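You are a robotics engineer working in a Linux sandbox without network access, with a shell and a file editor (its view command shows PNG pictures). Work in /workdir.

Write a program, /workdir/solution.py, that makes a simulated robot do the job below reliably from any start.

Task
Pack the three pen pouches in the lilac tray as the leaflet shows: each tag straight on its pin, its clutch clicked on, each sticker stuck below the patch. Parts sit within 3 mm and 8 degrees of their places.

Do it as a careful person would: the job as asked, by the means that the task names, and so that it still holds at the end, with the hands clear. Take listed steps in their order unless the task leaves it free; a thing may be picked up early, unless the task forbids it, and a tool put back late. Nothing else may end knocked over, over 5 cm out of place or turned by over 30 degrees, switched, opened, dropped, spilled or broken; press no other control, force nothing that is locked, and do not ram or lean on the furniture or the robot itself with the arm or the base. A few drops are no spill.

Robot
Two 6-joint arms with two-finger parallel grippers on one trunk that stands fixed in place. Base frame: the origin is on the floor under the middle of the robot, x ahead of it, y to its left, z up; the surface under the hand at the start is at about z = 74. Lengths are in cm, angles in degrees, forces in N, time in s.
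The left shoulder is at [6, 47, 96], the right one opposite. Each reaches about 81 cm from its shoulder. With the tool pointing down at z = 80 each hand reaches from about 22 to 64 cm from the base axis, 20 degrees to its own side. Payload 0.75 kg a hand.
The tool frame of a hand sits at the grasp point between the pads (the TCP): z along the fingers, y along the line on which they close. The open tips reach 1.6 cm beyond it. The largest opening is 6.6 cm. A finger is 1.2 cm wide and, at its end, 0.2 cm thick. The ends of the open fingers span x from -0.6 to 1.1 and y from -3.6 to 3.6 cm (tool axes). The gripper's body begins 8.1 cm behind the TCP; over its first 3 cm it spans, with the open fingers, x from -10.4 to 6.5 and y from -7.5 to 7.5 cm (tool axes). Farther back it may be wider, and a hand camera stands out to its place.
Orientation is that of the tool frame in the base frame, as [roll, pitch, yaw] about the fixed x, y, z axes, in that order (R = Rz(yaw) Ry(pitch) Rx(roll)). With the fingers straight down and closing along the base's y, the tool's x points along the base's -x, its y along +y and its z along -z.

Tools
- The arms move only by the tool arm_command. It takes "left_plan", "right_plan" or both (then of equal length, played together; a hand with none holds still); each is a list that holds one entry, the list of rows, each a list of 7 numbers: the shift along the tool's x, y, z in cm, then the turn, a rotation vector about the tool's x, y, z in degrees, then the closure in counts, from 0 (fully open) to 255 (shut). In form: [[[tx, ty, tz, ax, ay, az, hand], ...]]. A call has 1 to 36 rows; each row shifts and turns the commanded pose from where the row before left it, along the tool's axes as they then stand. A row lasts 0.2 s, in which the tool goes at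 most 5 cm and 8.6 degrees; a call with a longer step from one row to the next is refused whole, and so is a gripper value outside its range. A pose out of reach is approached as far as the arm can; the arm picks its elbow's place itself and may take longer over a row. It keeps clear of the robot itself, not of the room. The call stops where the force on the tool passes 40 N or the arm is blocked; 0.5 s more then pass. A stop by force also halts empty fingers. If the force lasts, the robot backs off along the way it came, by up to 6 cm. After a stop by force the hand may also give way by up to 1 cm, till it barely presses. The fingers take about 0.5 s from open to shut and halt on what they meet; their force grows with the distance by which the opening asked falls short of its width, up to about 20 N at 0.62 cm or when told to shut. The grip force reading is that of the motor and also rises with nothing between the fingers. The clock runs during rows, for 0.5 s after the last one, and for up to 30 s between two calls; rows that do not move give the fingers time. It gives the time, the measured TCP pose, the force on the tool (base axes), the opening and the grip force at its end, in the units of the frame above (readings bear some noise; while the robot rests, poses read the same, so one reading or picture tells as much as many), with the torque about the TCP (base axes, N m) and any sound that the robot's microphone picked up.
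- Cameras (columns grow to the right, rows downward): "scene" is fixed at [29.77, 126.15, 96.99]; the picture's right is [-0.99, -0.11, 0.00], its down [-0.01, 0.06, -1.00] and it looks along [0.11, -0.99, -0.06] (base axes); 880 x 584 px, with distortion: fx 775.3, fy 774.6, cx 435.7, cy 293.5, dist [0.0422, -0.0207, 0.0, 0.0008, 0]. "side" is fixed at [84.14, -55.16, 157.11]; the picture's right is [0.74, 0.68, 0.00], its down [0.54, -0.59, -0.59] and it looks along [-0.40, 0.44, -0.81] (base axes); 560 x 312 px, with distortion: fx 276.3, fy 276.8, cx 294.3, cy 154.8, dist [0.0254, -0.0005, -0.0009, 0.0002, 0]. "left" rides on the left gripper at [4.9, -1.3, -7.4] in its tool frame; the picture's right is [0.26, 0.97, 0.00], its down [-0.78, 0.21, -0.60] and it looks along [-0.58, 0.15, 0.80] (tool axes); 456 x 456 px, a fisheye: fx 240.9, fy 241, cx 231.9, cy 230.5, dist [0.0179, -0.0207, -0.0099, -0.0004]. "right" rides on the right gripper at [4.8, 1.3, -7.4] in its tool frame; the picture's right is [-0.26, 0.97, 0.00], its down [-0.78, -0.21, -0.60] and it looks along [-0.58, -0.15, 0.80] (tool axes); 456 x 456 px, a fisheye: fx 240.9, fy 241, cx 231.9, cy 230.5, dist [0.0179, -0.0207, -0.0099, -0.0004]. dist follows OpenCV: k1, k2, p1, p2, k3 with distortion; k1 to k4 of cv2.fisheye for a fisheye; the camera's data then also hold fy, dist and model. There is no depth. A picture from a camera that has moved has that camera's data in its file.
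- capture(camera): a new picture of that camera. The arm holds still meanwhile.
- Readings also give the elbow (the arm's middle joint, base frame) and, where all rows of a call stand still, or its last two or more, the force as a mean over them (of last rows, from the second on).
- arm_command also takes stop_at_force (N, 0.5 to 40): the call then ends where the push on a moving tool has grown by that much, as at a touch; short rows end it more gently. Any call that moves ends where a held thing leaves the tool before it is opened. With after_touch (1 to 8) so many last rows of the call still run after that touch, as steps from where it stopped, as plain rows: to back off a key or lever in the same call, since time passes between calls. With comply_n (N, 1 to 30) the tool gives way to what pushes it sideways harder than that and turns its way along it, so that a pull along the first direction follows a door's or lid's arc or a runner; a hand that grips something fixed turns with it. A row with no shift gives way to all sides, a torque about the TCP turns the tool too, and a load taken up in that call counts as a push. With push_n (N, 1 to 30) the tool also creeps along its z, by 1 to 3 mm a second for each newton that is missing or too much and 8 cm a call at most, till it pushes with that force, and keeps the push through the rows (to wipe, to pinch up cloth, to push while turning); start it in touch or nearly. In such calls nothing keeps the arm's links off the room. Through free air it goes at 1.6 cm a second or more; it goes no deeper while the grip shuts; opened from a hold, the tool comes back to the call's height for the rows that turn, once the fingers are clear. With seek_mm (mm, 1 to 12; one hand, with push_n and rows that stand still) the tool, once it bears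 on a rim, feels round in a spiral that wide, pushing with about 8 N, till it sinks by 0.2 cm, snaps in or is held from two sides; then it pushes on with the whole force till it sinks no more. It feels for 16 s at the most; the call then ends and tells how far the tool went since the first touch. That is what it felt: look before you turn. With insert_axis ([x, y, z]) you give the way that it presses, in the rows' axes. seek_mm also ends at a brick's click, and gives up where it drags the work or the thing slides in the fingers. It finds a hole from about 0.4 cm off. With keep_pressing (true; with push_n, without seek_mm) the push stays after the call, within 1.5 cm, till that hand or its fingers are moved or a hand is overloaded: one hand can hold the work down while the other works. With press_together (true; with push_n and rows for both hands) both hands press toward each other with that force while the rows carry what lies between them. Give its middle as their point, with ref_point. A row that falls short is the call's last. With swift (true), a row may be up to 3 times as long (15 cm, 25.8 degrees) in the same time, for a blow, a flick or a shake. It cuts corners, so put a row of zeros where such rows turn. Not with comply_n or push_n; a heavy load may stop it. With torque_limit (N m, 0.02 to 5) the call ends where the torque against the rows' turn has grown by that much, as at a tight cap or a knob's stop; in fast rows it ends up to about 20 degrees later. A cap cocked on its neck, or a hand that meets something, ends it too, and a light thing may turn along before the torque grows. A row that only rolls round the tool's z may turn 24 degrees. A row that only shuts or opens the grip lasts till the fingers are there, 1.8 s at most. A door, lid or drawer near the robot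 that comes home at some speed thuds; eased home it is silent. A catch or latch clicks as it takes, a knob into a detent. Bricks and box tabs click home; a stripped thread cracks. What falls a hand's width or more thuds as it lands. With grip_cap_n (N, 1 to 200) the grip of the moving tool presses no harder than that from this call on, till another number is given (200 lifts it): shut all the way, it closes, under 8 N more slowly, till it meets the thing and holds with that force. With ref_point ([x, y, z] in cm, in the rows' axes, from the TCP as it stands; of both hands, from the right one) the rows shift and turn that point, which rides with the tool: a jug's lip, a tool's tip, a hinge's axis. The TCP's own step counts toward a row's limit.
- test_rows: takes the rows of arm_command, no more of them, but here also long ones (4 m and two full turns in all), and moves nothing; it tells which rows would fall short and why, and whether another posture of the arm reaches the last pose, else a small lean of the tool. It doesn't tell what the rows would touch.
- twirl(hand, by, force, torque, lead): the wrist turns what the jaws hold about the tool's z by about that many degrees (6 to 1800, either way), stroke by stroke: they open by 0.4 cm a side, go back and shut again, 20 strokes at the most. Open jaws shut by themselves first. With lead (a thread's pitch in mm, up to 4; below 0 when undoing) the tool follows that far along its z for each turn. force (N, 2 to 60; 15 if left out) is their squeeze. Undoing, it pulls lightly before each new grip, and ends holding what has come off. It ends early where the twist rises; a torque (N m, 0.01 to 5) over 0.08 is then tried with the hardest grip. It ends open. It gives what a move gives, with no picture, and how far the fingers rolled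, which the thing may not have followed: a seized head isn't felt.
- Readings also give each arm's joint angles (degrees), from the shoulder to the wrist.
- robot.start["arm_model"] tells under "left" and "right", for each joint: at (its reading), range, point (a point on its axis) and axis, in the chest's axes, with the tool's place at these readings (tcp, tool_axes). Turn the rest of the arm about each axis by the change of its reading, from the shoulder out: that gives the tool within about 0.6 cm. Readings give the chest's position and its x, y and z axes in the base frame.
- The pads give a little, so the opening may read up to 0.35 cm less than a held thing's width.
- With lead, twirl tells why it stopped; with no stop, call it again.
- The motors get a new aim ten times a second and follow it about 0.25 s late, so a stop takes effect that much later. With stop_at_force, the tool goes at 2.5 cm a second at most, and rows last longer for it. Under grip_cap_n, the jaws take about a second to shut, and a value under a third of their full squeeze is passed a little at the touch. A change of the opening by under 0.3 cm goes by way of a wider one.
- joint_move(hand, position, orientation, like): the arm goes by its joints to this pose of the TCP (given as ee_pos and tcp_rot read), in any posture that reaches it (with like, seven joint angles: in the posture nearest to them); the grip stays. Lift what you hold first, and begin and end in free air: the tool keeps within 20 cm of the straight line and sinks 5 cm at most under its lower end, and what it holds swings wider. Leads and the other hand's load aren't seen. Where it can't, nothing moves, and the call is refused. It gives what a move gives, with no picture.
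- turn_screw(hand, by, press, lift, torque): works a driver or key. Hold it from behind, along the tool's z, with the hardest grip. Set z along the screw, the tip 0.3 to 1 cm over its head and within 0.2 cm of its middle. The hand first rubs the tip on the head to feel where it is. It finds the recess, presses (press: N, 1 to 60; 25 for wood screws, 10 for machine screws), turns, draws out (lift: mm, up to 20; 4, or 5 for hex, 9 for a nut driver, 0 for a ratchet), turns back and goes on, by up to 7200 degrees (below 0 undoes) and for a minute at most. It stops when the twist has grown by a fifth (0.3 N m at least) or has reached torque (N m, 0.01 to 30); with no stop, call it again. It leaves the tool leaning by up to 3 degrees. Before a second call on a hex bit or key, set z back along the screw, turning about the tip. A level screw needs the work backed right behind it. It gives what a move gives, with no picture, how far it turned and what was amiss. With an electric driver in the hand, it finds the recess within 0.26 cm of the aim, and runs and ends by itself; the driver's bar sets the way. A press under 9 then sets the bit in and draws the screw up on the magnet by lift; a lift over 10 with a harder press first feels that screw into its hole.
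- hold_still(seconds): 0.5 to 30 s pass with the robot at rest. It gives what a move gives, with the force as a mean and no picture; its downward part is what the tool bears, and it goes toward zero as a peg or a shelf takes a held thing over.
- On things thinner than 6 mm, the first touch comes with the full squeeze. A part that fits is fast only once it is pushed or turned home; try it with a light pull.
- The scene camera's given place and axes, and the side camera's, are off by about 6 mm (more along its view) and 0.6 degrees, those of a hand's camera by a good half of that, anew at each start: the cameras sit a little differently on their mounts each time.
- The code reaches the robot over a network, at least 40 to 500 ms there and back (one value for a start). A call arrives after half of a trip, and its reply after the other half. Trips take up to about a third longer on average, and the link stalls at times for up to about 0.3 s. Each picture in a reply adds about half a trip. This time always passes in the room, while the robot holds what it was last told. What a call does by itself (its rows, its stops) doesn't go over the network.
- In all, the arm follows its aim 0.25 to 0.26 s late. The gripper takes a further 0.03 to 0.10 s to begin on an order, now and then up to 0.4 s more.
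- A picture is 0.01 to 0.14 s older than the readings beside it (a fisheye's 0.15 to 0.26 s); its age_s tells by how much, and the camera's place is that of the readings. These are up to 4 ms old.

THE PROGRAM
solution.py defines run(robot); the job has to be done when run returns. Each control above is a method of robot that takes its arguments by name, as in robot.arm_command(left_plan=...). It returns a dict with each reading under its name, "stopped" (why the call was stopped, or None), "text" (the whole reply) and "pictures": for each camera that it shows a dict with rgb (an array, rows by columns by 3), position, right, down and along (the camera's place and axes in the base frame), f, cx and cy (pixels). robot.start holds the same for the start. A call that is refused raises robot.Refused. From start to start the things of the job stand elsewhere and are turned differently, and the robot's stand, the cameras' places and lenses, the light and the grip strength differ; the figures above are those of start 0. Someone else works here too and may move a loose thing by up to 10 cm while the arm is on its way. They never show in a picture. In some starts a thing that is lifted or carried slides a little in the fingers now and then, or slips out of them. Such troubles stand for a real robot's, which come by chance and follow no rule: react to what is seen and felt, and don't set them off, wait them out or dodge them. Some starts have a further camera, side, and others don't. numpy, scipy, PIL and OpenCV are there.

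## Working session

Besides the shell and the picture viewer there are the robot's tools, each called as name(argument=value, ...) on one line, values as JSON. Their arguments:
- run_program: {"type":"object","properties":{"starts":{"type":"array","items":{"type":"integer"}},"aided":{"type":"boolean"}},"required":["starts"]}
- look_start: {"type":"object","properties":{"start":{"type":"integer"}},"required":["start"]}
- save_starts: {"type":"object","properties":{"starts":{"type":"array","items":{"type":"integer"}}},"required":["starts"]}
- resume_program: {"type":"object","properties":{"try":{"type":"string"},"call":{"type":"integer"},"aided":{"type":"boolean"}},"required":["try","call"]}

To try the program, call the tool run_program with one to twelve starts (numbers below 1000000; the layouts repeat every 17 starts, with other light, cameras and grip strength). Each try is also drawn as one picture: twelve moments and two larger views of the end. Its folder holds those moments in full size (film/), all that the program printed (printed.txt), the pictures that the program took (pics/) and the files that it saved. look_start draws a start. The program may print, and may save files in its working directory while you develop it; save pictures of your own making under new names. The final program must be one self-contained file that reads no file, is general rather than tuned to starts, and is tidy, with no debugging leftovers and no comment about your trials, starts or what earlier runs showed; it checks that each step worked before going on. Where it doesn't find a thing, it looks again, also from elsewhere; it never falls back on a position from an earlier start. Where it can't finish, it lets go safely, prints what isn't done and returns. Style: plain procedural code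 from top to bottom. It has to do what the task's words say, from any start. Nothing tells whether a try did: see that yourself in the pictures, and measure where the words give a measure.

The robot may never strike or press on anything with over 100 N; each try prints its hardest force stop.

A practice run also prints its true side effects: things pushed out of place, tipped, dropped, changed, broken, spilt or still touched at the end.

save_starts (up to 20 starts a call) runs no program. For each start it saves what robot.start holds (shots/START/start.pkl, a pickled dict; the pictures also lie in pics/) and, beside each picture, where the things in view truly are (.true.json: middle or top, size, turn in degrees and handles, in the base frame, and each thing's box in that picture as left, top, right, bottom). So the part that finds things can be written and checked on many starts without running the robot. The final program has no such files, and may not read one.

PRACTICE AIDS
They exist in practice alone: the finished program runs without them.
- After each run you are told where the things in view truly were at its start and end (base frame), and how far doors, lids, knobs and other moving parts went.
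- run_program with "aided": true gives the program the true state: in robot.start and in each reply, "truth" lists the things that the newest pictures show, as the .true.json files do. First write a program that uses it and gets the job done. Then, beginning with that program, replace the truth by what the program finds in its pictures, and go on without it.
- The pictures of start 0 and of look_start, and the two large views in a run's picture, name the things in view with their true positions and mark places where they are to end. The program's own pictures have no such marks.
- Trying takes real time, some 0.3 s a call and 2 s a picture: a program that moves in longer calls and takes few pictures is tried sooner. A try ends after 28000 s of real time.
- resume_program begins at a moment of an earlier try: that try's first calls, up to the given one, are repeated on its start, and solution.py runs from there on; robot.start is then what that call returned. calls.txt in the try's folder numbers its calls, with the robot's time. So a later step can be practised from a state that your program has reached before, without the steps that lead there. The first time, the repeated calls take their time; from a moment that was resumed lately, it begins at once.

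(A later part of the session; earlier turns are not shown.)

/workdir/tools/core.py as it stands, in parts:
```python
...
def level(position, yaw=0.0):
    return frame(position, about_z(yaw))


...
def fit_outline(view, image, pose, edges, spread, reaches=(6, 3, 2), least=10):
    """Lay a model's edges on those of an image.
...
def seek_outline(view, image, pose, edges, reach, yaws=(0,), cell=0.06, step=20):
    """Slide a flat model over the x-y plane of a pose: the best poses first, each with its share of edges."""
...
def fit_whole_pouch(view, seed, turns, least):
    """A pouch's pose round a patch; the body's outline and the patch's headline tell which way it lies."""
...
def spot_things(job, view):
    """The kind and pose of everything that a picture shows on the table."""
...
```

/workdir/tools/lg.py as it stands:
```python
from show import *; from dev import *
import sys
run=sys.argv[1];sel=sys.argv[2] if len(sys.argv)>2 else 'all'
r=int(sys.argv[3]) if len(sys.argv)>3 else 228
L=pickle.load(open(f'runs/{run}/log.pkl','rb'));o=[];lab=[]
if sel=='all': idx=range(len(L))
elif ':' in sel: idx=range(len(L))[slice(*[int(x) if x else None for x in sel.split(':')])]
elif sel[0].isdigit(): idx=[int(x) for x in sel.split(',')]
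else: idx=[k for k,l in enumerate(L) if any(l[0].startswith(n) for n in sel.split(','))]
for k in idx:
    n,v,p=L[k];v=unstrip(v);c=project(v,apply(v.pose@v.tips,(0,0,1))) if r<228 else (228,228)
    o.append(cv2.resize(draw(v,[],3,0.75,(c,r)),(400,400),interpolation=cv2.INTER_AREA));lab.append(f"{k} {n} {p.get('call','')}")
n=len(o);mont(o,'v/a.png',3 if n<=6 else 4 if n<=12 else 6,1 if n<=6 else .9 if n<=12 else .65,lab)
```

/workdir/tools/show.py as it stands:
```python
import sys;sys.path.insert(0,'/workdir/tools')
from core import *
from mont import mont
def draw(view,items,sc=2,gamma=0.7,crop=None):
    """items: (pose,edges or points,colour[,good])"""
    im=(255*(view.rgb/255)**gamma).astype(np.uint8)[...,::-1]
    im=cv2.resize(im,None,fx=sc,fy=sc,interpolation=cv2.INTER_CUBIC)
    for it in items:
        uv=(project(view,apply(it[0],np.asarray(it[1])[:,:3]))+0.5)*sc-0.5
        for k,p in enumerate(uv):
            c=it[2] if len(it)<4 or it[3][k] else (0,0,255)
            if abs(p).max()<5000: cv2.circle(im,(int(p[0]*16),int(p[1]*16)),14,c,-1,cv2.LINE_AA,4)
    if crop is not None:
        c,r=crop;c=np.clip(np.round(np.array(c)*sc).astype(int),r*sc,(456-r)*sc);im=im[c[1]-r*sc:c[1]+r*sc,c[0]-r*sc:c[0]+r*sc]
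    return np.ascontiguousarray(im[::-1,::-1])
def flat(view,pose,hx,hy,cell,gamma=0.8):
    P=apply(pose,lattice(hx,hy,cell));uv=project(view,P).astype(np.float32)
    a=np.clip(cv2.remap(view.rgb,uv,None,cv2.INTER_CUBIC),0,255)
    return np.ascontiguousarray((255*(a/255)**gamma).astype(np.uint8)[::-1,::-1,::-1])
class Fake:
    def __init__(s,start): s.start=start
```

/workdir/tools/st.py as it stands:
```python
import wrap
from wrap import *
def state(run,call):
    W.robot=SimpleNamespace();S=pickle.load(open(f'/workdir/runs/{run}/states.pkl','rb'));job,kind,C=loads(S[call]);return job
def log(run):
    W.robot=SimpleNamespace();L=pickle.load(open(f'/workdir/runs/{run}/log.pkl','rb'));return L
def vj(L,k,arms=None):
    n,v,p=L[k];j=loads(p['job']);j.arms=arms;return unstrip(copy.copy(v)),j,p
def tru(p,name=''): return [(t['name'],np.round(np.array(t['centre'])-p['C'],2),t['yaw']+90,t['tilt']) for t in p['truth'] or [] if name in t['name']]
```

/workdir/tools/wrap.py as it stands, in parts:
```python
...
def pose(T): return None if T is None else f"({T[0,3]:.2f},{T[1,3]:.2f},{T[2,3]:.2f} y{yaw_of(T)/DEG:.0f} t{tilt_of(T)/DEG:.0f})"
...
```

run_program(starts=[210,211,213,214,216,218,219,220], aided=true)

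```text
start 210: the program ran to its end; ended at 1350 s after 520 calls; force stops 0; side effects: none; picture: runs/055_start210/film.png
truly, at the start (base frame, cm): black pen pouch middle [43.1, 10.0, 77.0], turned 85.0 degrees; small hang tag middle [40.9, -36.5, 76.2], turned -87.0 degrees; domed sticker middle [40.9, -51.1, 76.3], turned -90.0 degrees; blue pen pouch middle [47.5, 0.5, 77.0], turned -91.0 degrees; small hang tag middle [47.5, -36.5, 76.2], turned -94.0 degrees; domed sticker middle [47.5, -51.1, 76.3], turned -90.0 degrees; red pen pouch middle [48.2, 24.5, 76.7], turned -149.0 degrees; small hang tag middle [54.1, -36.5, 76.2], turned -88.0 degrees; domed sticker middle [54.1, -51.1, 76.3], turned -90.0 degrees; pin clutch middle [30.5, -27.3, 74.6], turned 178.0 degrees; pin clutch middle [35.0, -62.3, 74.6], turned -118.0 degrees; pin clutch middle [69.0, -30.7, 74.6], turned -177.0 degrees; lilac packing tray middle [48.3, -17.5, 75.7], turned -90.0 degrees; green work board middle [47.5, -17.5, 75.0], turned -90.0 degrees
truly, at the end (base frame, cm): black pen pouch middle [48.6, -9.5, 77.4], turned -90.0 degrees; small hang tag middle [53.4, -25.3, 78.6], turned -91.0 degrees; domed sticker middle [43.5, -25.7, 78.6], turned -88.0 degrees; blue pen pouch middle [48.6, -17.4, 77.4], turned -90.0 degrees; small hang tag middle [53.5, -9.6, 78.6], turned -90.0 degrees; domed sticker middle [43.5, -17.4, 78.6], turned -91.0 degrees; red pen pouch middle [48.5, -25.4, 77.4], turned -89.0 degrees; small hang tag middle [53.5, -17.3, 78.6], turned -88.0 degrees; domed sticker middle [43.4, -9.6, 78.7], turned -90.0 degrees; pin clutch middle [54.8, -17.3, 79.3], turned 179.0 degrees; pin clutch middle [54.7, -25.3, 79.3],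 turned -161.0 degrees; pin clutch middle [54.8, -9.6, 79.3], turned -131.0 degrees; green work board middle [47.5, -17.5, 75.0], turned -90.0 degrees; lilac packing tray middle [48.4, -17.5, 75.7], turned -90.0 degrees
calls 520 views 82 real 1240 cpu 40 home 12

start 211: the program ran to its end; ended at 1366 s after 498 calls; force stops 0; side effects: none; picture: runs/055_start211/film.png
truly, at the start (base frame, cm): black pen pouch middle [42.1, 19.0, 77.0], turned -88.0 degrees; small hang tag middle [35.9, -26.5, 76.2], turned -87.0 degrees; domed sticker middle [35.9, -41.1, 76.3], turned -90.0 degrees; blue pen pouch middle [42.5, 10.5, 77.0], turned -91.0 degrees; small hang tag middle [42.5, -26.5, 76.2], turned -94.0 degrees; domed sticker middle [42.5, -41.1, 76.3], turned -90.0 degrees; red pen pouch middle [46.1, 40.5, 76.1], turned -88.0 degrees; small hang tag middle [49.1, -26.5, 76.2], turned -88.0 degrees; domed sticker middle [49.1, -41.1, 76.3], turned -90.0 degrees; pin clutch middle [63.4, -45.3, 74.6], turned -66.0 degrees; pin clutch middle [57.6, -29.7, 74.6], turned -91.0 degrees; pin clutch middle [29.7, -27.2, 74.6], turned -85.0 degrees; lilac packing tray middle [43.3, -7.5, 75.7], turned -90.0 degrees; green work board middle [42.5, -7.5, 75.0], turned -90.0 degrees
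truly, at the end (base frame, cm): black pen pouch middle [43.5, 0.7, 77.4], turned -90.0 degrees; small hang tag middle [48.3, -7.3, 78.6], turned -90.0 degrees; domed sticker middle [35.9, -41.1, 76.3], turned -90.0 degrees; blue pen pouch middle [43.4, -7.3, 77.4], turned -90.0 degrees; small hang tag middle [48.4, 0.7, 78.6], turned -90.0 degrees; domed sticker middle [38.3, -7.3, 78.7], turned -89.0 degrees; red pen pouch middle [52.7, 47.4, 76.1], turned -88.0 degrees; small hang tag middle [49.1, -26.5, 76.2], turned -88.0 degrees; domed sticker middle [38.3, 0.5, 78.6], turned -90.0 degrees; pin clutch middle [49.7, -7.3, 79.3], turned -20.0 degrees; pin clutch middle [49.7, 0.7, 79.3], turned -61.0 degrees; pin clutch middle [29.7, -27.2, 74.6], turned -85.0 degrees
Not done: the red pouch isn't in its place.
Not done: the red pouch's tag isn't in its place.
Not done: the red pouch's clutch isn't in its place.
Not done: the red pouch's sticker isn't in its place.
calls 498 views 138 real 1320 cpu 153 home 8

start 213: the program ran to its end; ended at 1240 s after 517 calls; force stops 0; side effects: none; picture: runs/055_start213/film.png
truly, at the start (base frame, cm): black pen pouch middle [42.1, 9.0, 77.0], turned -88.0 degrees; small hang tag middle [35.9, -36.5, 76.2], turned -87.0 degrees; domed sticker middle [35.9, -51.1, 76.3], turned -90.0 degrees; blue pen pouch middle [42.5, 0.5, 77.0], turned -91.0 degrees; small hang tag middle [42.5, -36.5, 76.2], turned -94.0 degrees; domed sticker middle [42.5, -51.1, 76.3], turned -90.0 degrees; red pen pouch middle [44.5, 22.5, 76.9], turned -14.0 degrees; small hang tag middle [49.1, -36.5, 76.2], turned -88.0 degrees; domed sticker middle [49.1, -51.1, 76.3], turned -90.0 degrees; pin clutch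 middle [54.3, -33.2, 75.5], turned 77.0 degrees; pin clutch middle [36.1, -62.6, 74.6], turned -14.0 degrees; pin clutch middle [26.7, -40.9, 74.6], turned -122.0 degrees; lilac packing tray middle [43.3, -17.5, 75.7], turned -90.0 degrees; green work board middle [42.5, -17.5, 75.0], turned -90.0 degrees; black cord spool middle [47.0, 10.0, 54.8], turned -90.0 degrees; tagging leaflet middle [75.2, -6.9, 87.3], turned -97.0 degrees
truly, at the end (base frame, cm): black pen pouch middle [43.3, -9.5, 77.4], turned -90.0 degrees; small hang tag middle [48.4, -25.6, 78.6], turned -87.0 degrees; domed sticker middle [38.4, -25.5, 78.7], turned -90.0 degrees; blue pen pouch middle [43.4, -17.4, 77.4], turned -91.0 degrees; small hang tag middle [48.2, -9.5, 78.6], turned -87.0 degrees; domed sticker middle [38.3, -17.4, 78.6], turned -90.0 degrees; red pen pouch middle [43.5, -25.5, 77.4], turned -90.0 degrees; small hang tag middle [48.3, -17.6, 78.6], turned -88.0 degrees; domed sticker middle [38.2, -9.5, 78.6], turned -90.0 degrees; pin clutch middle [49.5, -9.5, 79.3], turned 108.0 degrees; pin clutch middle [49.8, -25.5, 79.3], turned -60.0 degrees; pin clutch middle [49.6, -17.5, 79.3], turned -108.0 degrees; green work board middle [42.5, -17.5, 75.0], turned -90.0 degrees; lilac packing tray middle [43.4, -17.4, 75.7], turned -90.0 degrees
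calls 517 views 80 real 1120 cpu 35 home 12

start 214: the program ran to its end; ended at 1281 s after 515 calls; force stops 0; side effects: none; picture: runs/055_start214/film.png
truly, at the start (base frame, cm): black pen pouch middle [52.2, 19.4, 76.1], turned -95.0 degrees; small hang tag middle [35.9, -46.5, 76.2], turned -87.0 degrees; domed sticker middle [35.9, -61.1, 76.3], turned -90.0 degrees; blue pen pouch middle [30.7, -4.8, 77.0], turned -55.0 degrees; small hang tag middle [42.5, -46.5, 76.2], turned -94.0 degrees; domed sticker middle [42.5, -61.1, 76.3], turned -90.0 degrees; red pen pouch middle [50.2, 0.8, 77.0], turned 117.0 degrees; small hang tag middle [49.1, -46.5, 76.2], turned -88.0 degrees; domed sticker middle [49.1, -61.1, 76.3], turned -90.0 degrees; pin clutch middle [27.9, -26.3, 74.6], turned 157.0 degrees; pin clutch middle [55.5, -56.4, 74.6], turned 23.0 degrees; pin clutch middle [41.8, -69.6, 74.6], turned -98.0 degrees; lilac packing tray middle [43.3, -27.5, 75.7], turned -90.0 degrees; green work board middle [42.5, -27.5, 75.0], turned -90.0 degrees; tagging leaflet middle [77.3, -36.4, 87.3], turned -97.0 degrees
truly, at the end (base frame, cm): black pen pouch middle [43.4, -19.5, 77.4], turned -89.0 degrees; small hang tag middle [48.4, -35.6, 78.6], turned -89.0 degrees; domed sticker middle [38.2, -35.6, 78.6], turned -89.0 degrees; blue pen pouch middle [43.3, -27.5, 77.4], turned -90.0 degrees; small hang tag middle [48.3, -19.4, 78.6], turned -87.0 degrees; domed sticker middle [38.1, -27.7, 78.6], turned -89.0 degrees; red pen pouch middle [43.4, -35.6, 77.4], turned -90.0 degrees; small hang tag middle [48.2, -27.5, 78.6], turned -87.0 degrees; domed sticker middle [38.2, -19.6, 78.6], turned -89.0 degrees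; pin clutch middle [49.6, -19.4, 79.3], turned 160.0 degrees; pin clutch middle [49.5, -27.4, 79.3], turned 70.0 degrees; pin clutch middle [49.6, -35.6, 79.3], turned -121.0 degrees; green work board middle [42.5, -27.5, 75.0], turned -90.0 degrees; lilac packing tray middle [43.4, -27.5, 75.7], turned -90.0 degrees
calls 515 views 83 real 1141 cpu 43 home 12

start 216: the program ran to its end; ended at 1316 s after 536 calls; force stops 0; side effects: none; picture: runs/055_start216/film.png
truly, at the start (base frame, cm): black pen pouch middle [33.7, 22.7, 77.0], turned -57.0 degrees; small hang tag middle [35.9, -26.5, 76.2], turned -87.0 degrees; domed sticker middle [35.9, -41.1, 76.3], turned -90.0 degrees; blue pen pouch middle [42.5, 10.5, 77.0], turned -91.0 degrees; small hang tag middle [42.5, -26.5, 76.2], turned -94.0 degrees; domed sticker middle [42.5, -41.1, 76.3], turned -90.0 degrees; red pen pouch middle [52.3, 26.0, 77.0], turned -90.0 degrees; small hang tag middle [49.1, -26.5, 76.2], turned -88.0 degrees; domed sticker middle [49.1, -41.1, 76.3], turned -90.0 degrees; pin clutch middle [57.5, -13.5, 74.6], turned -37.0 degrees; pin clutch middle [31.0, -41.1, 75.5], turned 140.0 degrees; pin clutch middle [55.5, -32.0, 74.7], turned 77.0 degrees; lilac packing tray middle [43.3, -7.5, 75.7], turned -90.0 degrees; green work board middle [42.5, -7.5, 75.0], turned -90.0 degrees; tagging leaflet middle [79.6, 2.5, 87.3], turned -91.0 degrees
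truly, at the end (base frame, cm): black pen pouch middle [43.4, 0.7, 77.4], turned -90.0 degrees; small hang tag middle [48.5, -15.4, 78.6], turned -88.0 degrees; domed sticker middle [38.4, -15.3, 78.6], turned -90.0 degrees; blue pen pouch middle [43.6, -7.6, 77.4], turned -91.0 degrees; small hang tag middle [48.5, -7.7, 78.6], turned -90.0 degrees; domed sticker middle [38.5, -7.6, 78.6], turned -90.0 degrees; red pen pouch middle [43.5, -15.4, 77.4], turned -90.0 degrees; small hang tag middle [48.4, 0.6, 78.6], turned -89.0 degrees; domed sticker middle [38.3, 0.6, 78.7], turned -90.0 degrees; pin clutch middle [49.7, 0.6, 79.3], turned -68.0 degrees; pin clutch middle [49.8, -7.6, 79.3], turned -70.0 degrees; pin clutch middle [49.8, -15.4, 79.3], turned -80.0 degrees
calls 536 views 82 real 1229 cpu 40 home 12

start 218: the program ran to its end; ended at 1341 s after 540 calls; force stops 0; side effects: none; picture: runs/055_start218/film.png
truly, at the start (base frame, cm): black pen pouch middle [44.0, 15.1, 77.0], turned -85.0 degrees; small hang tag middle [40.9, -31.5, 76.2], turned -87.0 degrees; domed sticker middle [40.9, -46.1, 76.3], turned -90.0 degrees; blue pen pouch middle [51.2, 5.0, 77.0], turned -85.0 degrees; small hang tag middle [47.5, -31.5, 76.2], turned -94.0 degrees; domed sticker middle [47.5, -46.1, 76.3], turned -90.0 degrees; red pen pouch middle [48.7, 27.3, 76.9], turned 59.0 degrees; small hang tag middle [54.1, -31.5, 76.2], turned -88.0 degrees; domed sticker middle [54.1, -46.1, 76.3], turned -90.0 degrees; pin clutch middle [29.1, -40.4, 74.6], turned 136.0 degrees; pin clutch middle [62.2, -23.9, 74.6], turned 171.0 degrees; pin clutch middle [60.4, -19.3, 74.6], turned -127.0 degrees; lilac packing tray middle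 [48.3, -12.5, 75.7], turned -90.0 degrees; green work board middle [47.5, -12.5, 75.0], turned -90.0 degrees
truly, at the end (base frame, cm): black pen pouch middle [48.6, -4.5, 77.4], turned -91.0 degrees; small hang tag middle [53.5, -20.5, 78.6], turned -90.0 degrees; domed sticker middle [43.6, -20.3, 78.7], turned -90.0 degrees; blue pen pouch middle [48.6, -12.4, 77.4], turned -90.0 degrees; small hang tag middle [53.5, -4.6, 78.6], turned -90.0 degrees; domed sticker middle [43.6, -4.4, 78.6], turned -91.0 degrees; red pen pouch middle [48.6, -20.4, 77.4], turned -91.0 degrees; small hang tag middle [53.6, -12.5, 78.6], turned -87.0 degrees; domed sticker middle [43.6, -12.3, 78.6], turned -90.0 degrees; pin clutch middle [54.8, -20.5, 79.3], turned -173.0 degrees; pin clutch middle [54.9, -4.6, 79.3], turned -175.0 degrees; pin clutch middle [54.9, -12.4, 79.3], turned -81.0 degrees
calls 540 views 95 real 1225 cpu 52 home 12

start 219: the program ran to its end; ended at 1481 s after 606 calls; force stops 0; side effects: none; picture: runs/055_start219/film.png
truly, at the start (base frame, cm): black pen pouch middle [36.8, 32.8, 76.1], turned 65.0 degrees; small hang tag middle [35.9, -31.5, 76.2], turned -87.0 degrees; domed sticker middle [35.9, -46.1, 76.3], turned -90.0 degrees; blue pen pouch middle [44.6, 7.4, 77.0], turned -92.0 degrees; small hang tag middle [42.5, -31.5, 76.2], turned -94.0 degrees; domed sticker middle [42.5, -46.1, 76.3], turned -90.0 degrees; red pen pouch middle [49.2, 19.5, 77.0], turned 81.0 degrees; small hang tag middle [49.1, -31.5, 76.2], turned -88.0 degrees; domed sticker middle [49.1, -46.1, 76.3], turned -90.0 degrees; pin clutch middle [57.3, -41.7, 74.6], turned -97.0 degrees; pin clutch middle [52.0, -38.9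, 75.5], turned 124.0 degrees; pin clutch middle [60.0, -31.7, 74.6], turned -132.0 degrees; lilac packing tray middle [43.3, -12.5, 75.7], turned -90.0 degrees; green work board middle [42.5, -12.5, 75.0], turned -90.0 degrees; tagging leaflet middle [77.4, -4.8, 87.3], turned -87.0 degrees; stand foot middle [49.0, -12.5, 54.2], turned -90.0 degrees
truly, at the end (base frame, cm): black pen pouch middle [43.4, -4.7, 77.4], turned -90.0 degrees; small hang tag middle [48.5, -12.6, 78.6], turned -87.0 degrees; domed sticker middle [38.4, -12.7, 78.6], turned -89.0 degrees; blue pen pouch middle [43.5, -12.5, 77.4], turned -90.0 degrees; small hang tag middle [48.4, -4.6, 78.6], turned -90.0 degrees; domed sticker middle [38.4, -4.6, 78.7], turned -90.0 degrees; red pen pouch middle [43.4, -20.4, 77.4], turned -90.0 degrees; small hang tag middle [48.4, -20.5, 78.6], turned -85.0 degrees; domed sticker middle [38.4, -20.4, 78.6], turned -90.0 degrees; pin clutch middle [49.8, -12.5, 79.3], turned -51.0 degrees; pin clutch middle [49.7, -4.7, 79.3], turned 154.0 degrees; pin clutch middle [49.6, -20.4, 79.3], turned -84.0 degrees; green work board middle [42.5, -12.5, 75.0], turned -90.0 degrees
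calls 606 views 88 real 1370 cpu 37 home 12

start 220: the program ran to its end; ended at 1128 s after 464 calls; force stops 0; side effects: none; picture: runs/055_start220/film.png
truly, at the start (base frame, cm): black pen pouch middle [36.1, 18.1, 77.0], turned -174.0 degrees; small hang tag middle [35.9, -31.5, 76.2], turned -87.0 degrees; domed sticker middle [35.9, -46.1, 76.3], turned -90.0 degrees; blue pen pouch middle [42.5, 5.5, 77.0], turned -91.0 degrees; small hang tag middle [42.5, -31.5, 76.2], turned -94.0 degrees; domed sticker middle [42.5, -46.1, 76.3], turned -90.0 degrees; red pen pouch middle [47.4, 28.1, 76.8], turned -12.0 degrees; small hang tag middle [49.1, -31.5, 76.2], turned -88.0 degrees; domed sticker middle [49.1, -46.1, 76.3], turned -90.0 degrees; pin clutch middle [58.1, -17.5, 74.6], turned -150.0 degrees; pin clutch middle [31.1, -57.0, 74.6], turned -156.0 degrees; pin clutch middle [51.0, -26.9, 75.5], turned -92.0 degrees; lilac packing tray middle [43.3, -12.5, 75.7], turned -90.0 degrees; green work board middle [42.5, -12.5, 75.0], turned -90.0 degrees
truly, at the end (base frame, cm): black pen pouch middle [43.4, -4.3, 77.4], turned -90.0 degrees; small hang tag middle [48.4, -12.3, 78.6], turned -90.0 degrees; domed sticker middle [38.4, -12.3, 78.6], turned -90.0 degrees; blue pen pouch middle [43.5, -12.3, 77.4], turned -90.0 degrees; small hang tag middle [48.3, -4.3, 78.6], turned -87.0 degrees; domed sticker middle [38.3, -4.3, 78.6], turned -90.0 degrees; red pen pouch middle [43.4, -20.4, 77.4], turned -90.0 degrees; small hang tag middle [48.4, -20.5, 78.6], turned -87.0 degrees; domed sticker middle [38.4, -20.4, 78.6], turned -89.0 degrees; pin clutch middle [49.8, -12.3, 79.3], turned -105.0 degrees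; pin clutch middle [49.6, -20.4, 79.3], turned 160.0 degrees; pin clutch middle [49.6, -4.3, 79.3], turned -119.0 degrees; green work board middle [42.5, -12.5, 75.0], turned -90.0 degrees; lilac packing tray middle [43.4, -12.4, 75.7], turned -90.0 degrees
calls 464 views 77 real 1029 cpu 33 home 12
```

```bash
cd /workdir; python tools/brief.py 055_start211 | cut -c1-200; sed -n '1,200p' runs/055_start211/trace.txt | grep -n -B2 -A12 FORGET | head -40 | cut -c1-200
```

```text
== 055_start211
 [search 55: 12]
55 pouch l (2,47,0) y2p10>stage y-0p10 FORGET SEEN-NO PICK-NO 6.61 [search 83: 2]
83 pouch l (-0,18,1) y-1p30>blue y-0p30 ok(-.11,-.07,.02 y-1 t0) [search 131: 2]
131 pouch l (-1,26,1) y1p10>black y-0p10 ok(-.14,-.06,.08 y-0 t0) [search 178: 2]
178 pouch none [search 202: 2]
202 pouch none [search 226: 2]
226 pouch none [search 250: 2]
250 pouch none [search 274: 2]
274 pouch none
274 review 
274 tag r (-0,-18,-0) y47p15>black y51p15 home-no x ok(.04,-.04,-.03 y4 t0)
314 tag r (-7,-18,-0) y54p5>blue y51p5 shift(-0.0,-0.0,0.1 y5 t0) ok(-.00,.03,-.06 y1 t0)
340 review 
340 clutch r (14,-22,-1) y15p20>black y45p20 !snap@372
374 clutch r (19,-37,-1) y-0p20>blue y45p20 !snap@397
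399 review  ok(.03,.05,-.10 y1 t0) ok(.05,-.07,-.06 y4 t0)
404 sticker r (5,-33,-0) y-0p5>black y0p5 ok(-.05,-.19,-.10 y0 t0)
448 sticker r (-0,-33,-0) y0p5>blue y-0p5 ok(.03,-.05,-.14 y0 t0)
488 review  ok(.01,.04,-.07 y0 t0) ok(.03,.05,-.05 y-0 t0) ok(-.00,-.05,-.10 y1 t0) ok(-.02,-.14,-.15 y0 t0)
3-55 search black(-1,26) blue(-1,18) red(3,48) t(-1,-19) t(6,-19) c(14,-22) c(20,-38) s(6,-34) c(-14,-20) t(-7,-19) s(-0,-34) s(-7,-34)
4-55 MOVE pouch left 6 (2.74,47.95,0.80 y2 t0) y2p10 > (0.00,8.00,2.00 y0 t0) y-0p10
5:60  FORGET pouch
6-60  seen v27 False (2.74,47.95,0.80 y2 t0) T(9.4,54.9,-0.4 y2 t0)
7-60  picked None 6.61
8-83 search black(-1,26) blue(-1,18)
9-83 MOVE pouch left 5 (-0.82,18.04,1.68 y-1 t0) y-1p30 > blue y-0p30
10-86  seen v39 True (-0.79,18.00,1.59 y-1 t0) T(-0.8,18.0,0.5 y-1 t0)
11-88  home True [-0.1   0.16  0.  ] 1c drag 3.1
12-90  reached True [-0.14  0.09  0.16] F 0.1
13-92  picked (0.04,0.00,-0.10 y0 t0) 5.1
14-94  held v40 (-0.01,-0.04,0.03 y0 t0) (4.00,4.16,12.93 y0 t0) T(4.0,4.2,11.8 y0 t1)
15-94  tray (-0.02,0.01,0.01 y0 t0)
16-98  home True [-0.04  0.06 -0.01] 3c drag 2.9
17-104  lowered True [-0.02 -0.08  0.03] [-4.83 11.46  4.83]
```

```bash
cd /workdir; ls shots | tr '\n' ' '; ls shots/0 shots/0/pics; cat > tools/t50.py <<'EOF'
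import json,glob,numpy as np
P={}
for s in range(17):
    T={}
    for f in glob.glob(f'/workdir/shots/{s}/**/*.true.json',recursive=True):
        d=json.load(open(f));d=d if isinstance(d,list) else d.get('things',d)
        for t in d: T[(t['name'],tuple(np.round(t.get('middle',t.get('top',t.get('centre'))),0)))]=t
    C=[k[1] for k in T if 'tray' in k[0]][0]
    for k in T:
        for n in('pouch','clutch','leaflet'):
            if n in k[0]: P.setdefault(n,[]).append((*k[1][:2],k[1][0]-C[0],k[1][1]-C[1]))
for n,v in P.items(): print(n,len(v),np.min(v,0),np.max(v,0))
EOF
python tools/t50.py; python tools/lg.py 055_start211 27,28,29,30
```

```text
0 1 10 11 12 13 14 15 16 2 3 4 5 6 7 8 9 shots/0:
pics
start.pkl

shots/0/pics:
000_left.json
000_left.png
000_left.true.json
000_right.json
000_right.png
000_right.true.json
000_scene.json
000_scene.png
000_scene.true.json
000_side.json
000_side.png
000_side.true.json
pouch 51 [ 31.  -5. -12.  17.] [65. 45. 12. 48.]
clutch 48 [ 27. -70. -19. -48.] [69. 11. 21. 13.]
leaflet 1 [77. -5. 34.  7.] [77. -5. 34.  7.]
```

View /workdir/v/a.png

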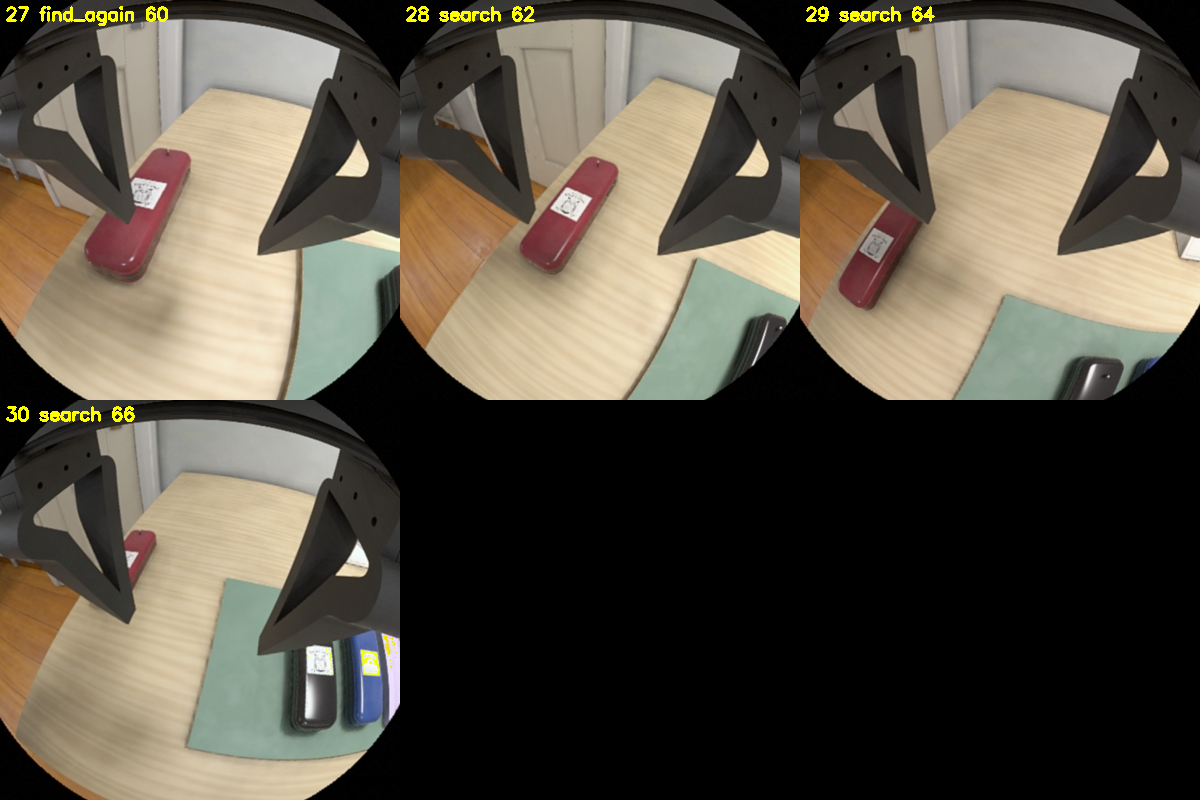

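```bash
cd /workdir/tools; cat > t51.py <<'EOF'
# sightings outside the present work area
from st import *
import sys,glob,os
core.WORK_AREA[:]=[(-25,-62),(35,62)]
for run in sys.argv[1:]:
    L=log(run);n0=0
    for k,(n,v,p) in enumerate(L):
        if n not in('search',) or n0>16: continue
        v,j,p=vj(L,k);n0+=1;j.searches=0
        for kind,T in spot_things(j,v):
            x=T[:3,3]
            if x[0]>22 or abs(x[1])>50 or x[0]<-20:
                t=min(tru(p,kind.name) or [('',np.zeros(3))],key=lambda t:np.linalg.norm(t[1]-x))
                print(run,k,kind.name,np.round(x,1),'eye',np.round(v.pose[:3,3]),'off',round(np.hypot(*(t[1]-x)[:2]),1))
EOF
python t51.py $(cd ../runs; ls -d 053_start20[4578] 055_*)
```

```text
055_start211 28 pouch [ 9.3 54.8  0.8] eye [-1. 45. 21.] off 0.1
055_start211 29 pouch [ 9.3 55.   0.6] eye [ 6. 38. 22.] off 0.1
055_start214 21 pouch [ 0.9 54.4  2.8] eye [-12.  42.  21.] off 11.0
055_start218 24 pouch [ 33.2 -15.1   1. ] eye [  6. -22.  21.] off 44.5
055_start220 24 pouch [ 34.2 -14.2   0.3] eye [  6. -22.  21.] off 47.5
055_start220 24 pouch [ 33.8 -19.4   0.9] eye [  6. -22.  21.] off 51.0
```

```bash
cd /workdir; python tools/lg.py 055_start214 20,21,22; python tools/brief.py 055_start214 055_start219 055_start218| cut -c1-200
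```

```text
== 055_start214
 [search 58: 12]
58 pouch r (6,28,1) y-153p-20>red y-0p-20 ok(.07,-.05,.00 y-0 t0)
88 pouch r (-12,22,1) y35p10>blue y0p10 ok(.10,.05,.07 y0 t0)
113 pouch l (8,46,0) y-5p10>stage y-0p10 FORGET SEEN-NO PICK-NO 6.62
118 pouch l (3,52,0) y-6p10>stage y-0p10
144 pouch r (-3,27,1) y-0p10>black y0p10 ok(-.08,-.06,.07 y1 t0)
170 review 
170 tag r (-0,-18,-0) y48p5>black y52p5 ok(-.03,-.02,-.04 y2 t0)
196 tag r (5,-18,-0) y52p5>blue y51p5 shift(0.0,0.0,0.2 y1 t5) ok(.08,-.05,-.05 y3 t0)
223 tag r (-7,-18,-0) y53p0>red y51p0 shift(-0.0,-0.0,0.1 y5 t0) ok(.08,-.04,-.04 y1 t0)
249 review 
249 clutch r (-1,-42,-1) y-0p0>black y46p0 SEEN-NO PICK-NO 2.64
252 clutch r (-15,1,-1) y45p-10>black y46p-10 !snap@276
278 clutch r (12,-28,-1) y-0p10>blue y45p10 !snap@303
305 clutch r (-1,-42,-1) y-0p-30>stage y-90p40
326 clutch r (4,-25,-0) y-90p-30>stage y-90p40
348 clutch r (4,-25,-0) y-0p0>red y45p0 !snap@376
378 review  ok(.08,-.04,-.08 y1 t0) ok(.10,-.06,-.09 y3 t0) ok(-.02,-.01,-.10 y2 t0)
385 sticker r (5,-33,-0) y-0p5>black y0p5 shift(0.1,-0.0,0.0 y-6 t0) ok(-.11,.04,-.06 y0 t0)
424 sticker r (-0,-33,-0) y-0p5>blue y-0p5 ok(.02,-.20,-.17 y0 t0)
462 sticker r (-7,-33,-0) y-0p5>red y-0p5 ok(-.03,-.03,-.05 y0 t0)
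501 review  ok(.08,-.04,-.07 y1 t0) ok(.09,-.09,-.09 y3 t0) ok(-.01,.01,-.12 y2 t0) ok(-.03,-.05,-.16 y1 t0) ok(.03,-.14,-.24 y1 t0) ok(-.11,.05,-.12 y0 t0)
== 055_start219
 [search 56: 12]
56 pouch l (5,32,1) y-9p30>stage y-0p30
79 pouch r (-0,8,2) y-180p0>red y0p0 ok(.09,.03,.00 y-1 t0)
107 pouch l (1,19,1) y-2p0>stage y30p0 unseen x unseen x unseen x unseen x unseen x unseen x unseen x unseen x FORGET [search 212: 3]
212 pouch r (2,19,1) y-2p30>blue y-0p30 ok(.13,-.01,-.02 y1 t0)
240 pouch l (-6,45,0) y-25p-20>black y180p-20 ok(-.07,-.05,.09 y1 t0)
267 review 
267 tag r (-0,-18,-0) y43p10>black y52p10 ok(-.00,-.04,-.04 y1 t0)
300 tag r (-7,-18,-0) y51p5>blue y52p5 shift(-0.1,-0.1,0.1 y5 t0) ok(.06,.01,-.04 y3 t0)
330 tag r (5,-19,-0) y52p5>red y51p5 ok(.07,-.05,-.03 y5 t0)
360 review 
360 clutch r (8,-26,-0) y15p10>black y46p10 !snap@389
391 clutch r (13,-29,-1) y-0p10>blue y46p10 !snap@418
420 clutch r (16,-19,-1) y-0p20>red y45p20 !snap@445
447 review  ok(.09,-.05,-.08 y5 t0) ok(.07,.04,-.10 y3 t0) ok(.02,-.05,-.06 y1 t0)
454 sticker r (-0,-33,-0) y-0p5>black y1p5 ok(.10,.09,-.05 y0 t0)
497 sticker r (-7,-33,-0) y-0p5>blue y0p5 ok(.02,-.19,-.07 y1 t0)
536 sticker r (5,-33,-0) y-0p5>red y-0p5 ok(.15,-.01,-.02 y0 t0)
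576 review  ok(.07,-.10,-.06 y5 t0) ok(.07,-.01,-.11 y3 t0) ok(.09,-.19,-.08 y12 t0) ok(.15,.02,-.09 y0 t0) ok(-.01,-.19,-.05 y1 t0) ok(.07,.07,-.02 y1 t0)
589 straighten  ok(.11,.02,-.04 y-0 t0)
== 055_start218
 [search 59: 11]
59 pouch l (0,39,1) y-31p-23>stage y180p-30
81 pouch r (-0,7,1) y0p10>red y0p10 !left-tool@95 FORGET [search 100: 3]
100 pouch r (0,8,1) y-0p10>red y0p10 ok(.00,.07,.04 y-0 t0)
127 pouch r (2,17,1) y5p40>blue y-0p40 unseen ok(.09,-.05,-.02 y-0 t0)
149 pouch l (-4,27,1) y5p30>black y-0p30 ok(.07,-.05,-.02 y-1 t0)
173 review 
173 tag r (-0,-18,-0) y46p20>black y50p20 ok(.04,-.01,-.04 y0 t0)
200 tag r (5,-18,-0) y50p10>blue y51p10 shift(-0.0,-0.1,0.1 y4 t0) ok(.07,-.06,-.05 y1 t0)
225 tag r (-7,-18,-0) y51p10>red y51p10 shift(-0.1,-0.1,0.1 y5 t0) ok(.07,.03,-.05 y1 t0)
249 review  [search 269: 3]
269 clutch r (13,-11,-1) y30p20>black y44p20 !snap@293
295 clutch r (12,-6,-1) y-0p10>blue y45p10 !snap@322
324 clutch r (-19,-27,-1) y15p-10>red y-45p-10 FORGET SEEN-NO PICK-NO 2.73
328 clutch r (-17,-34,-1) y-0p0>red y45p0 !snap@349
351 review  ok(.08,.02,-.07 y1 t0) ok(.11,-.05,-.08 y0 t0) ok(.07,-.02,-.06 y0 t0)
358 sticker r (-0,-33,-0) y-0p5>black y-1p5 ok(.06,-.05,-.05 y0 t0)
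403 sticker r (5,-33,-0) y-0p5>blue y-0p5 BAD(.04,-.23,-.05 y1 t0)
444 sticker r (-4,-0,2) y10p5>blue y9p5 ok(.06,.05,-.03 y0 t0)
486 sticker r (-7,-33,-0) y-0p5>red y-0p5 ok(.09,.05,-.01 y0 t0)
526 review  ok(.07,-.04,-.09 y1 t0) ok(.08,-.03,-.08 y3 t0) ok(.06,-.06,-.06 y1 t0) ok(.11,.07,-.11 y0 t0) ok(.06,.07,-.06 y0 t0) ok(.08,-.03,-.09 y0 t0)
```

View /workdir/v/a.png

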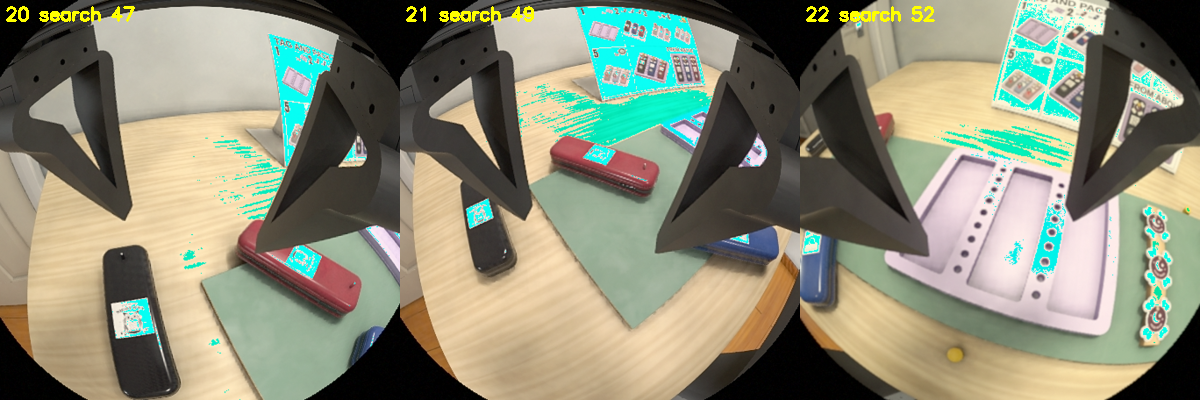

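```bash
cd /workdir; awk '$1>=107 && $1<=135' runs/055_start219/trace.txt | cut -c1-170 | head -22; awk '$1>=403 && $1<=486' runs/055_start218/trace.txt | cut -c1-170
```

```text
107  tray (-0.02,-0.02,0.03 y-0 t0)
107  CHECK v30 pouch red True (0.09,0.03,0.00 y-1 t0) T(0.1,-8.0,0.9 y-1 t0)
107 MOVE pouch left 6 (1.23,19.96,1.64 y-2 t0) y-2p0 > (-0.70,20.00,1.60 y30 t0) y30p0
110  seen v31 True (1.24,19.95,1.59 y-2 t0) T(1.3,19.9,0.5 y-2 t0)
112  home True [-0.02 -0.11  0.1 ] 1c drag 2.9
115  reached True [-0.01 -0.15 -0.06] F 0.2
117  picked (0.16,0.00,0.30 y0 t0) 5.13
119  held v32 UNSEEN (-0.72,23.92,4.80 y30 t0) T(-0.6,23.9,2.9 y30 t1)
124  home True [ 0.08 -0.09 -0.02] 4c drag 3.0
128  lowered False [ 0.19 -0.23  0.72] [ 1.69 -0.37  7.29]
131  held v33 UNSEEN (-0.93,23.76,4.30 y30 t0) T(-0.9,23.7,2.5 y30 t1)
403  patch (0.20,7.99,2.02 y-1 t0)
403  CHECK v76 sticker black True (0.06,-0.05,-0.05 y0 t0) T(-4.8,8.0,2.1 y-1 t0)
403 MOVE sticker right 1 (5.78,-33.73,-0.47 y-0 t0) y-0p5 > blue y-0p5
405  seen v77 True (5.74,-33.57,-0.10 y-0 t0) T(5.8,-33.6,-0.2 y0 t0)
408  home True [-0.07 -0.02  0.08] 2c drag 3.7
412  reached True [-0.08 -0.07 -0.11] F -0.3
414  picked (0.16,0.00,0.18 y0 t0) 3.29
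416  held v78 (-0.03,-0.00,0.02 y-1 t0) (-8.64,-0.71,4.30 y-2 t1) T(-8.6,-0.7,4.1 y-2 t1)
416  patch (0.01,-0.09,2.06 y-1 t0)
421  home True [-0.04  0.03  0.26] 4c drag 3.5
424  held v79 (0.01,-0.00,-0.02 y0 t0) (-5.12,-0.01,2.83 y-0 t0) T(-5.1,0.0,2.7 y0 t0)
427  lowered True [0.02 0.   0.14] [-0.32  0.46  7.89]
435  home True [-0.02 -0.01  0.16] 5c drag 3.4
444  patch (0.22,-0.00,2.02 y-1 t0)
444  CHECK v80 sticker blue False (0.04,-0.23,-0.05 y1 t0) T(-4.9,-0.1,2.1 y0 t0)
444 MOVE sticker right 1 (-4.85,-0.16,2.27 y-0 t0) y10p5 > blue y9p5
446  seen v81 True (-4.86,-0.19,2.29 y0 t0) T(-4.9,-0.1,2.1 y0 t0)
448  home True [-0.08  0.07  0.24] 1c drag 3.4
454  reached True [ 0.01  0.1  -0.01] F 2.5
456  picked (-0.03,-0.01,-0.01 y0 t0) 3.26
458  held v82 (-0.02,0.00,0.06 y0 t0) (-6.75,-0.15,4.25 y-1 t0) T(-6.7,-0.1,4.0 y-1 t1)
458  patch (0.19,0.04,2.09 y-0 t0)
462  home True [-0.05  0.03  0.11] 3c drag 3.3
465  held v83 (0.01,0.00,-0.01 y0 t0) (-4.90,0.09,2.74 y-0 t0) T(-4.9,0.1,2.6 y0 t1)
469  lowered True [ 0.07  0.07 -0.06] [1.33 2.47 9.37]
478  home True [-0.06 -0.01  0.02] 6c drag 3.6
486  patch (0.26,0.04,2.01 y-0 t0)
486  CHECK v84 sticker blue True (0.06,0.05,-0.03 y0 t0) T(-4.8,0.2,2.1 y0 t0)
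486 MOVE sticker right 1 (-7.34,-33.74,-0.47 y-0 t0) y-0p5 > red y-0p5
```

```bash
cd /workdir; python tools/lg.py 055_start219 31,32,33; cat tools/rr.py | head -20; python tools/rr.py 055_start219 114 130 | cut -c1-200
```

```text
import pickle,sys,numpy as np
R=pickle.load(open(f'runs/{sys.argv[1]}/replies.pkl','rb'))
for k in range(int(sys.argv[2]),int(sys.argv[3])+1):
    if k in R:
        r=R[k];h=r['hand'];print(k,h[0],'/'.join(n for n in r['who'][-3:-1] if n!='g'),r[h+'_opening'],*r.get('tip',r[h+'_ee_pos']),'F',*np.round(r.get(h+'_mean force',r[h+'_wrist_force']),1),r.get('heard') or '',(r['stopped'] or '')[:60])
114 l reach_down/sink_to 6.58 1.26 19.78 0.36 F -0.3 1.0 3.0  
115 l reach_down/sink_to 6.58 1.23 19.8 0.13 F -1.6 2.1 3.1  
116 l pick 5.13 1.07 19.92 -0.11 F -5.3 5.8 2.5  
117 l rise/go 5.13 1.17 19.92 2.57 F 1.0 -1.9 -5.6  
118 l travel/go 5.13 -0.8 23.83 3.11 F 1.0 -0.1 2.0  
120 l travel/go 5.13 -0.87 20.22 3.36 F -0.4 1.3 2.4  
121 l home_in 5.13 -0.99 20.03 1.68 F -5.8 7.3 1.8  
122 l home_in 5.13 -0.78 19.7 2.05 F 0.4 0.6 3.0  
123 l home_in/sink_to 5.13 -0.83 19.71 1.85 F 1.8 -0.8 2.7  
124 l home_in 5.13 -0.77 19.84 1.69 F -4.5 5.3 2.4  
125 l lower/sink_to 5.13 -0.68 19.73 1.38 F 0.3 0.4 2.6  
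126 l lower/sink_to 5.13 -0.69 19.73 1.07 F -0.2 1.0 2.5  
127 l lower/sink_to 5.13 -0.66 19.73 0.7 F 0.1 0.8 3.4  
128 l lower/sink_to 5.13 -0.65 19.69 0.63 F 1.7 -0.4 7.3  
129 l rise/go 5.13 -0.75 19.79 2.73 F 0.1 -0.9 -6.2  
130 l travel/go 5.13 -1.03 23.67 2.62 F -2.7 2.0 1.6  
```

View /workdir/v/a.png

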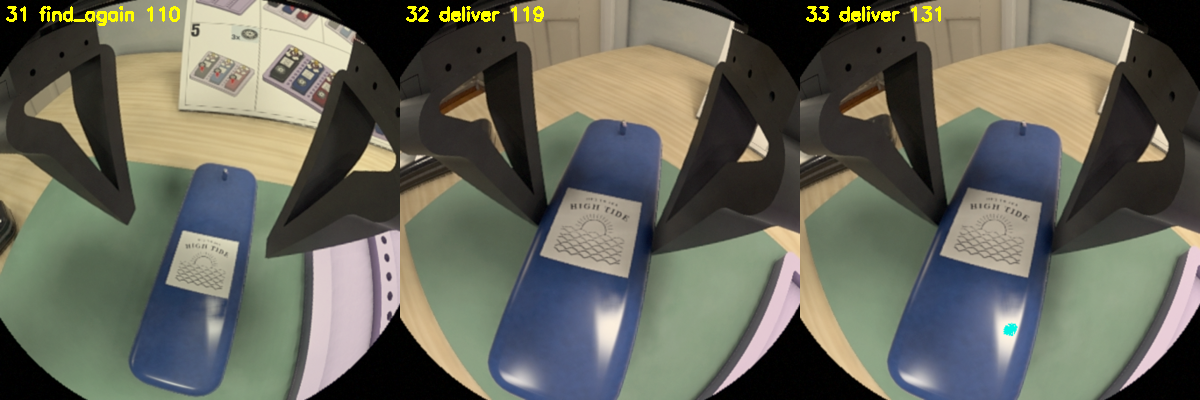

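```bash
cd /workdir/tools; cat > t52.py <<'EOF'
from st import *
L=log('055_start219')
for k,(x,y,z) in ((32,(-0.72,23.92,4.8)),(33,(-0.93,23.76,4.3))):
    v,j,p=vj(L,k)
    for dz in (0,-0.4,-0.8):
        g=level((x,y,z+dz),30*DEG)
        seeds=seek_outline(v, v.green, g, PATCH_EDGES, 2.5, np.arange(-20, 21, 5) * DEG, 0.08)
        for s,seed in seeds[:2]:
            f=fit_outline(v, v.green, seed, PATCH_EDGES, [0.5, 0.5, 0.8, 0.15, 0.1, 0.1], (4, 3, 2))
            print(k,dz,round(s,2),pose(seed),round(f.share,2),round(f.seen,2),pose(f.pose),pose(fit_whole_pouch(v,seed,[0],.35)))
EOF
python t52.py; grep -h "held v[0-9]* UNSEEN" ../runs/05[35]*/trace.txt | cut -c1-120 | awk 'NR%2==1' | head -30
```

```text
32 0 0.59 (-0.99,23.58,4.80 y30 t0) 0.46 1.0 (-1.00,23.50,4.65 y30 t0) None
32 0 0.12 (-1.71,20.67,4.80 y45 t0) 0.2 0.86 (-1.60,20.73,4.77 y49 t6) None
32 -0.4 0.87 (-0.89,23.73,4.40 y30 t0) 1.0 1.0 (-0.74,23.91,4.07 y30 t0) (-0.76,23.90,4.11 y30 t3)
32 -0.4 0.13 (-1.71,20.67,4.40 y50 t0) 0.21 0.89 (-1.66,20.68,4.40 y50 t1) None
32 -0.8 0.93 (-0.72,23.92,4.00 y30 t0) 1.0 1.0 (-0.74,23.91,4.07 y30 t0) (-0.76,23.90,4.11 y30 t3)
32 -0.8 0.15 (-1.63,20.53,4.00 y40 t0) 0.13 0.99 (-1.58,20.55,3.77 y40 t3) None
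33 0 0.58 (-1.20,23.42,4.30 y30 t0) 0.46 1.0 (-1.21,23.34,4.14 y30 t0) None
33 -0.4 0.87 (-1.10,23.57,3.90 y30 t0) 1.0 1.0 (-0.95,23.75,3.57 y30 t0) (-0.97,23.75,3.61 y30 t3)
33 -0.4 0.11 (-1.92,20.51,3.90 y50 t0) 0.19 0.9 (-1.95,20.54,3.73 y51 t13) None
33 -0.8 0.93 (-0.93,23.76,3.50 y30 t0) 1.0 1.0 (-0.95,23.75,3.57 y30 t0) (-0.97,23.75,3.61 y30 t3)
33 -0.8 0.14 (-1.96,20.58,3.50 y50 t0) 0.19 0.89 (-1.90,20.53,3.50 y51 t1) None
132  held v34 UNSEEN (1.76,-4.20,6.40 y0 t0) T(1.8,-4.2,5.3 y0 t1)
137  held v36 UNSEEN (4.11,0.14,14.10 y0 t1) T(4.2,0.2,13.0 y1 t2)
131  held v33 UNSEEN (-0.93,23.76,4.30 y30 t0) T(-0.9,23.7,2.5 y30 t1)
152  held v35 UNSEEN (-0.95,23.88,4.33 y30 t0) T(-0.9,23.8,2.5 y30 t0)
171  held v37 UNSEEN (3.05,24.18,7.04 y-2 t0) T(3.1,24.1,5.2 y-2 t0)
192  held v39 UNSEEN (2.95,24.20,7.25 y-2 t0) T(3.0,24.1,5.4 y-1 t1)
```

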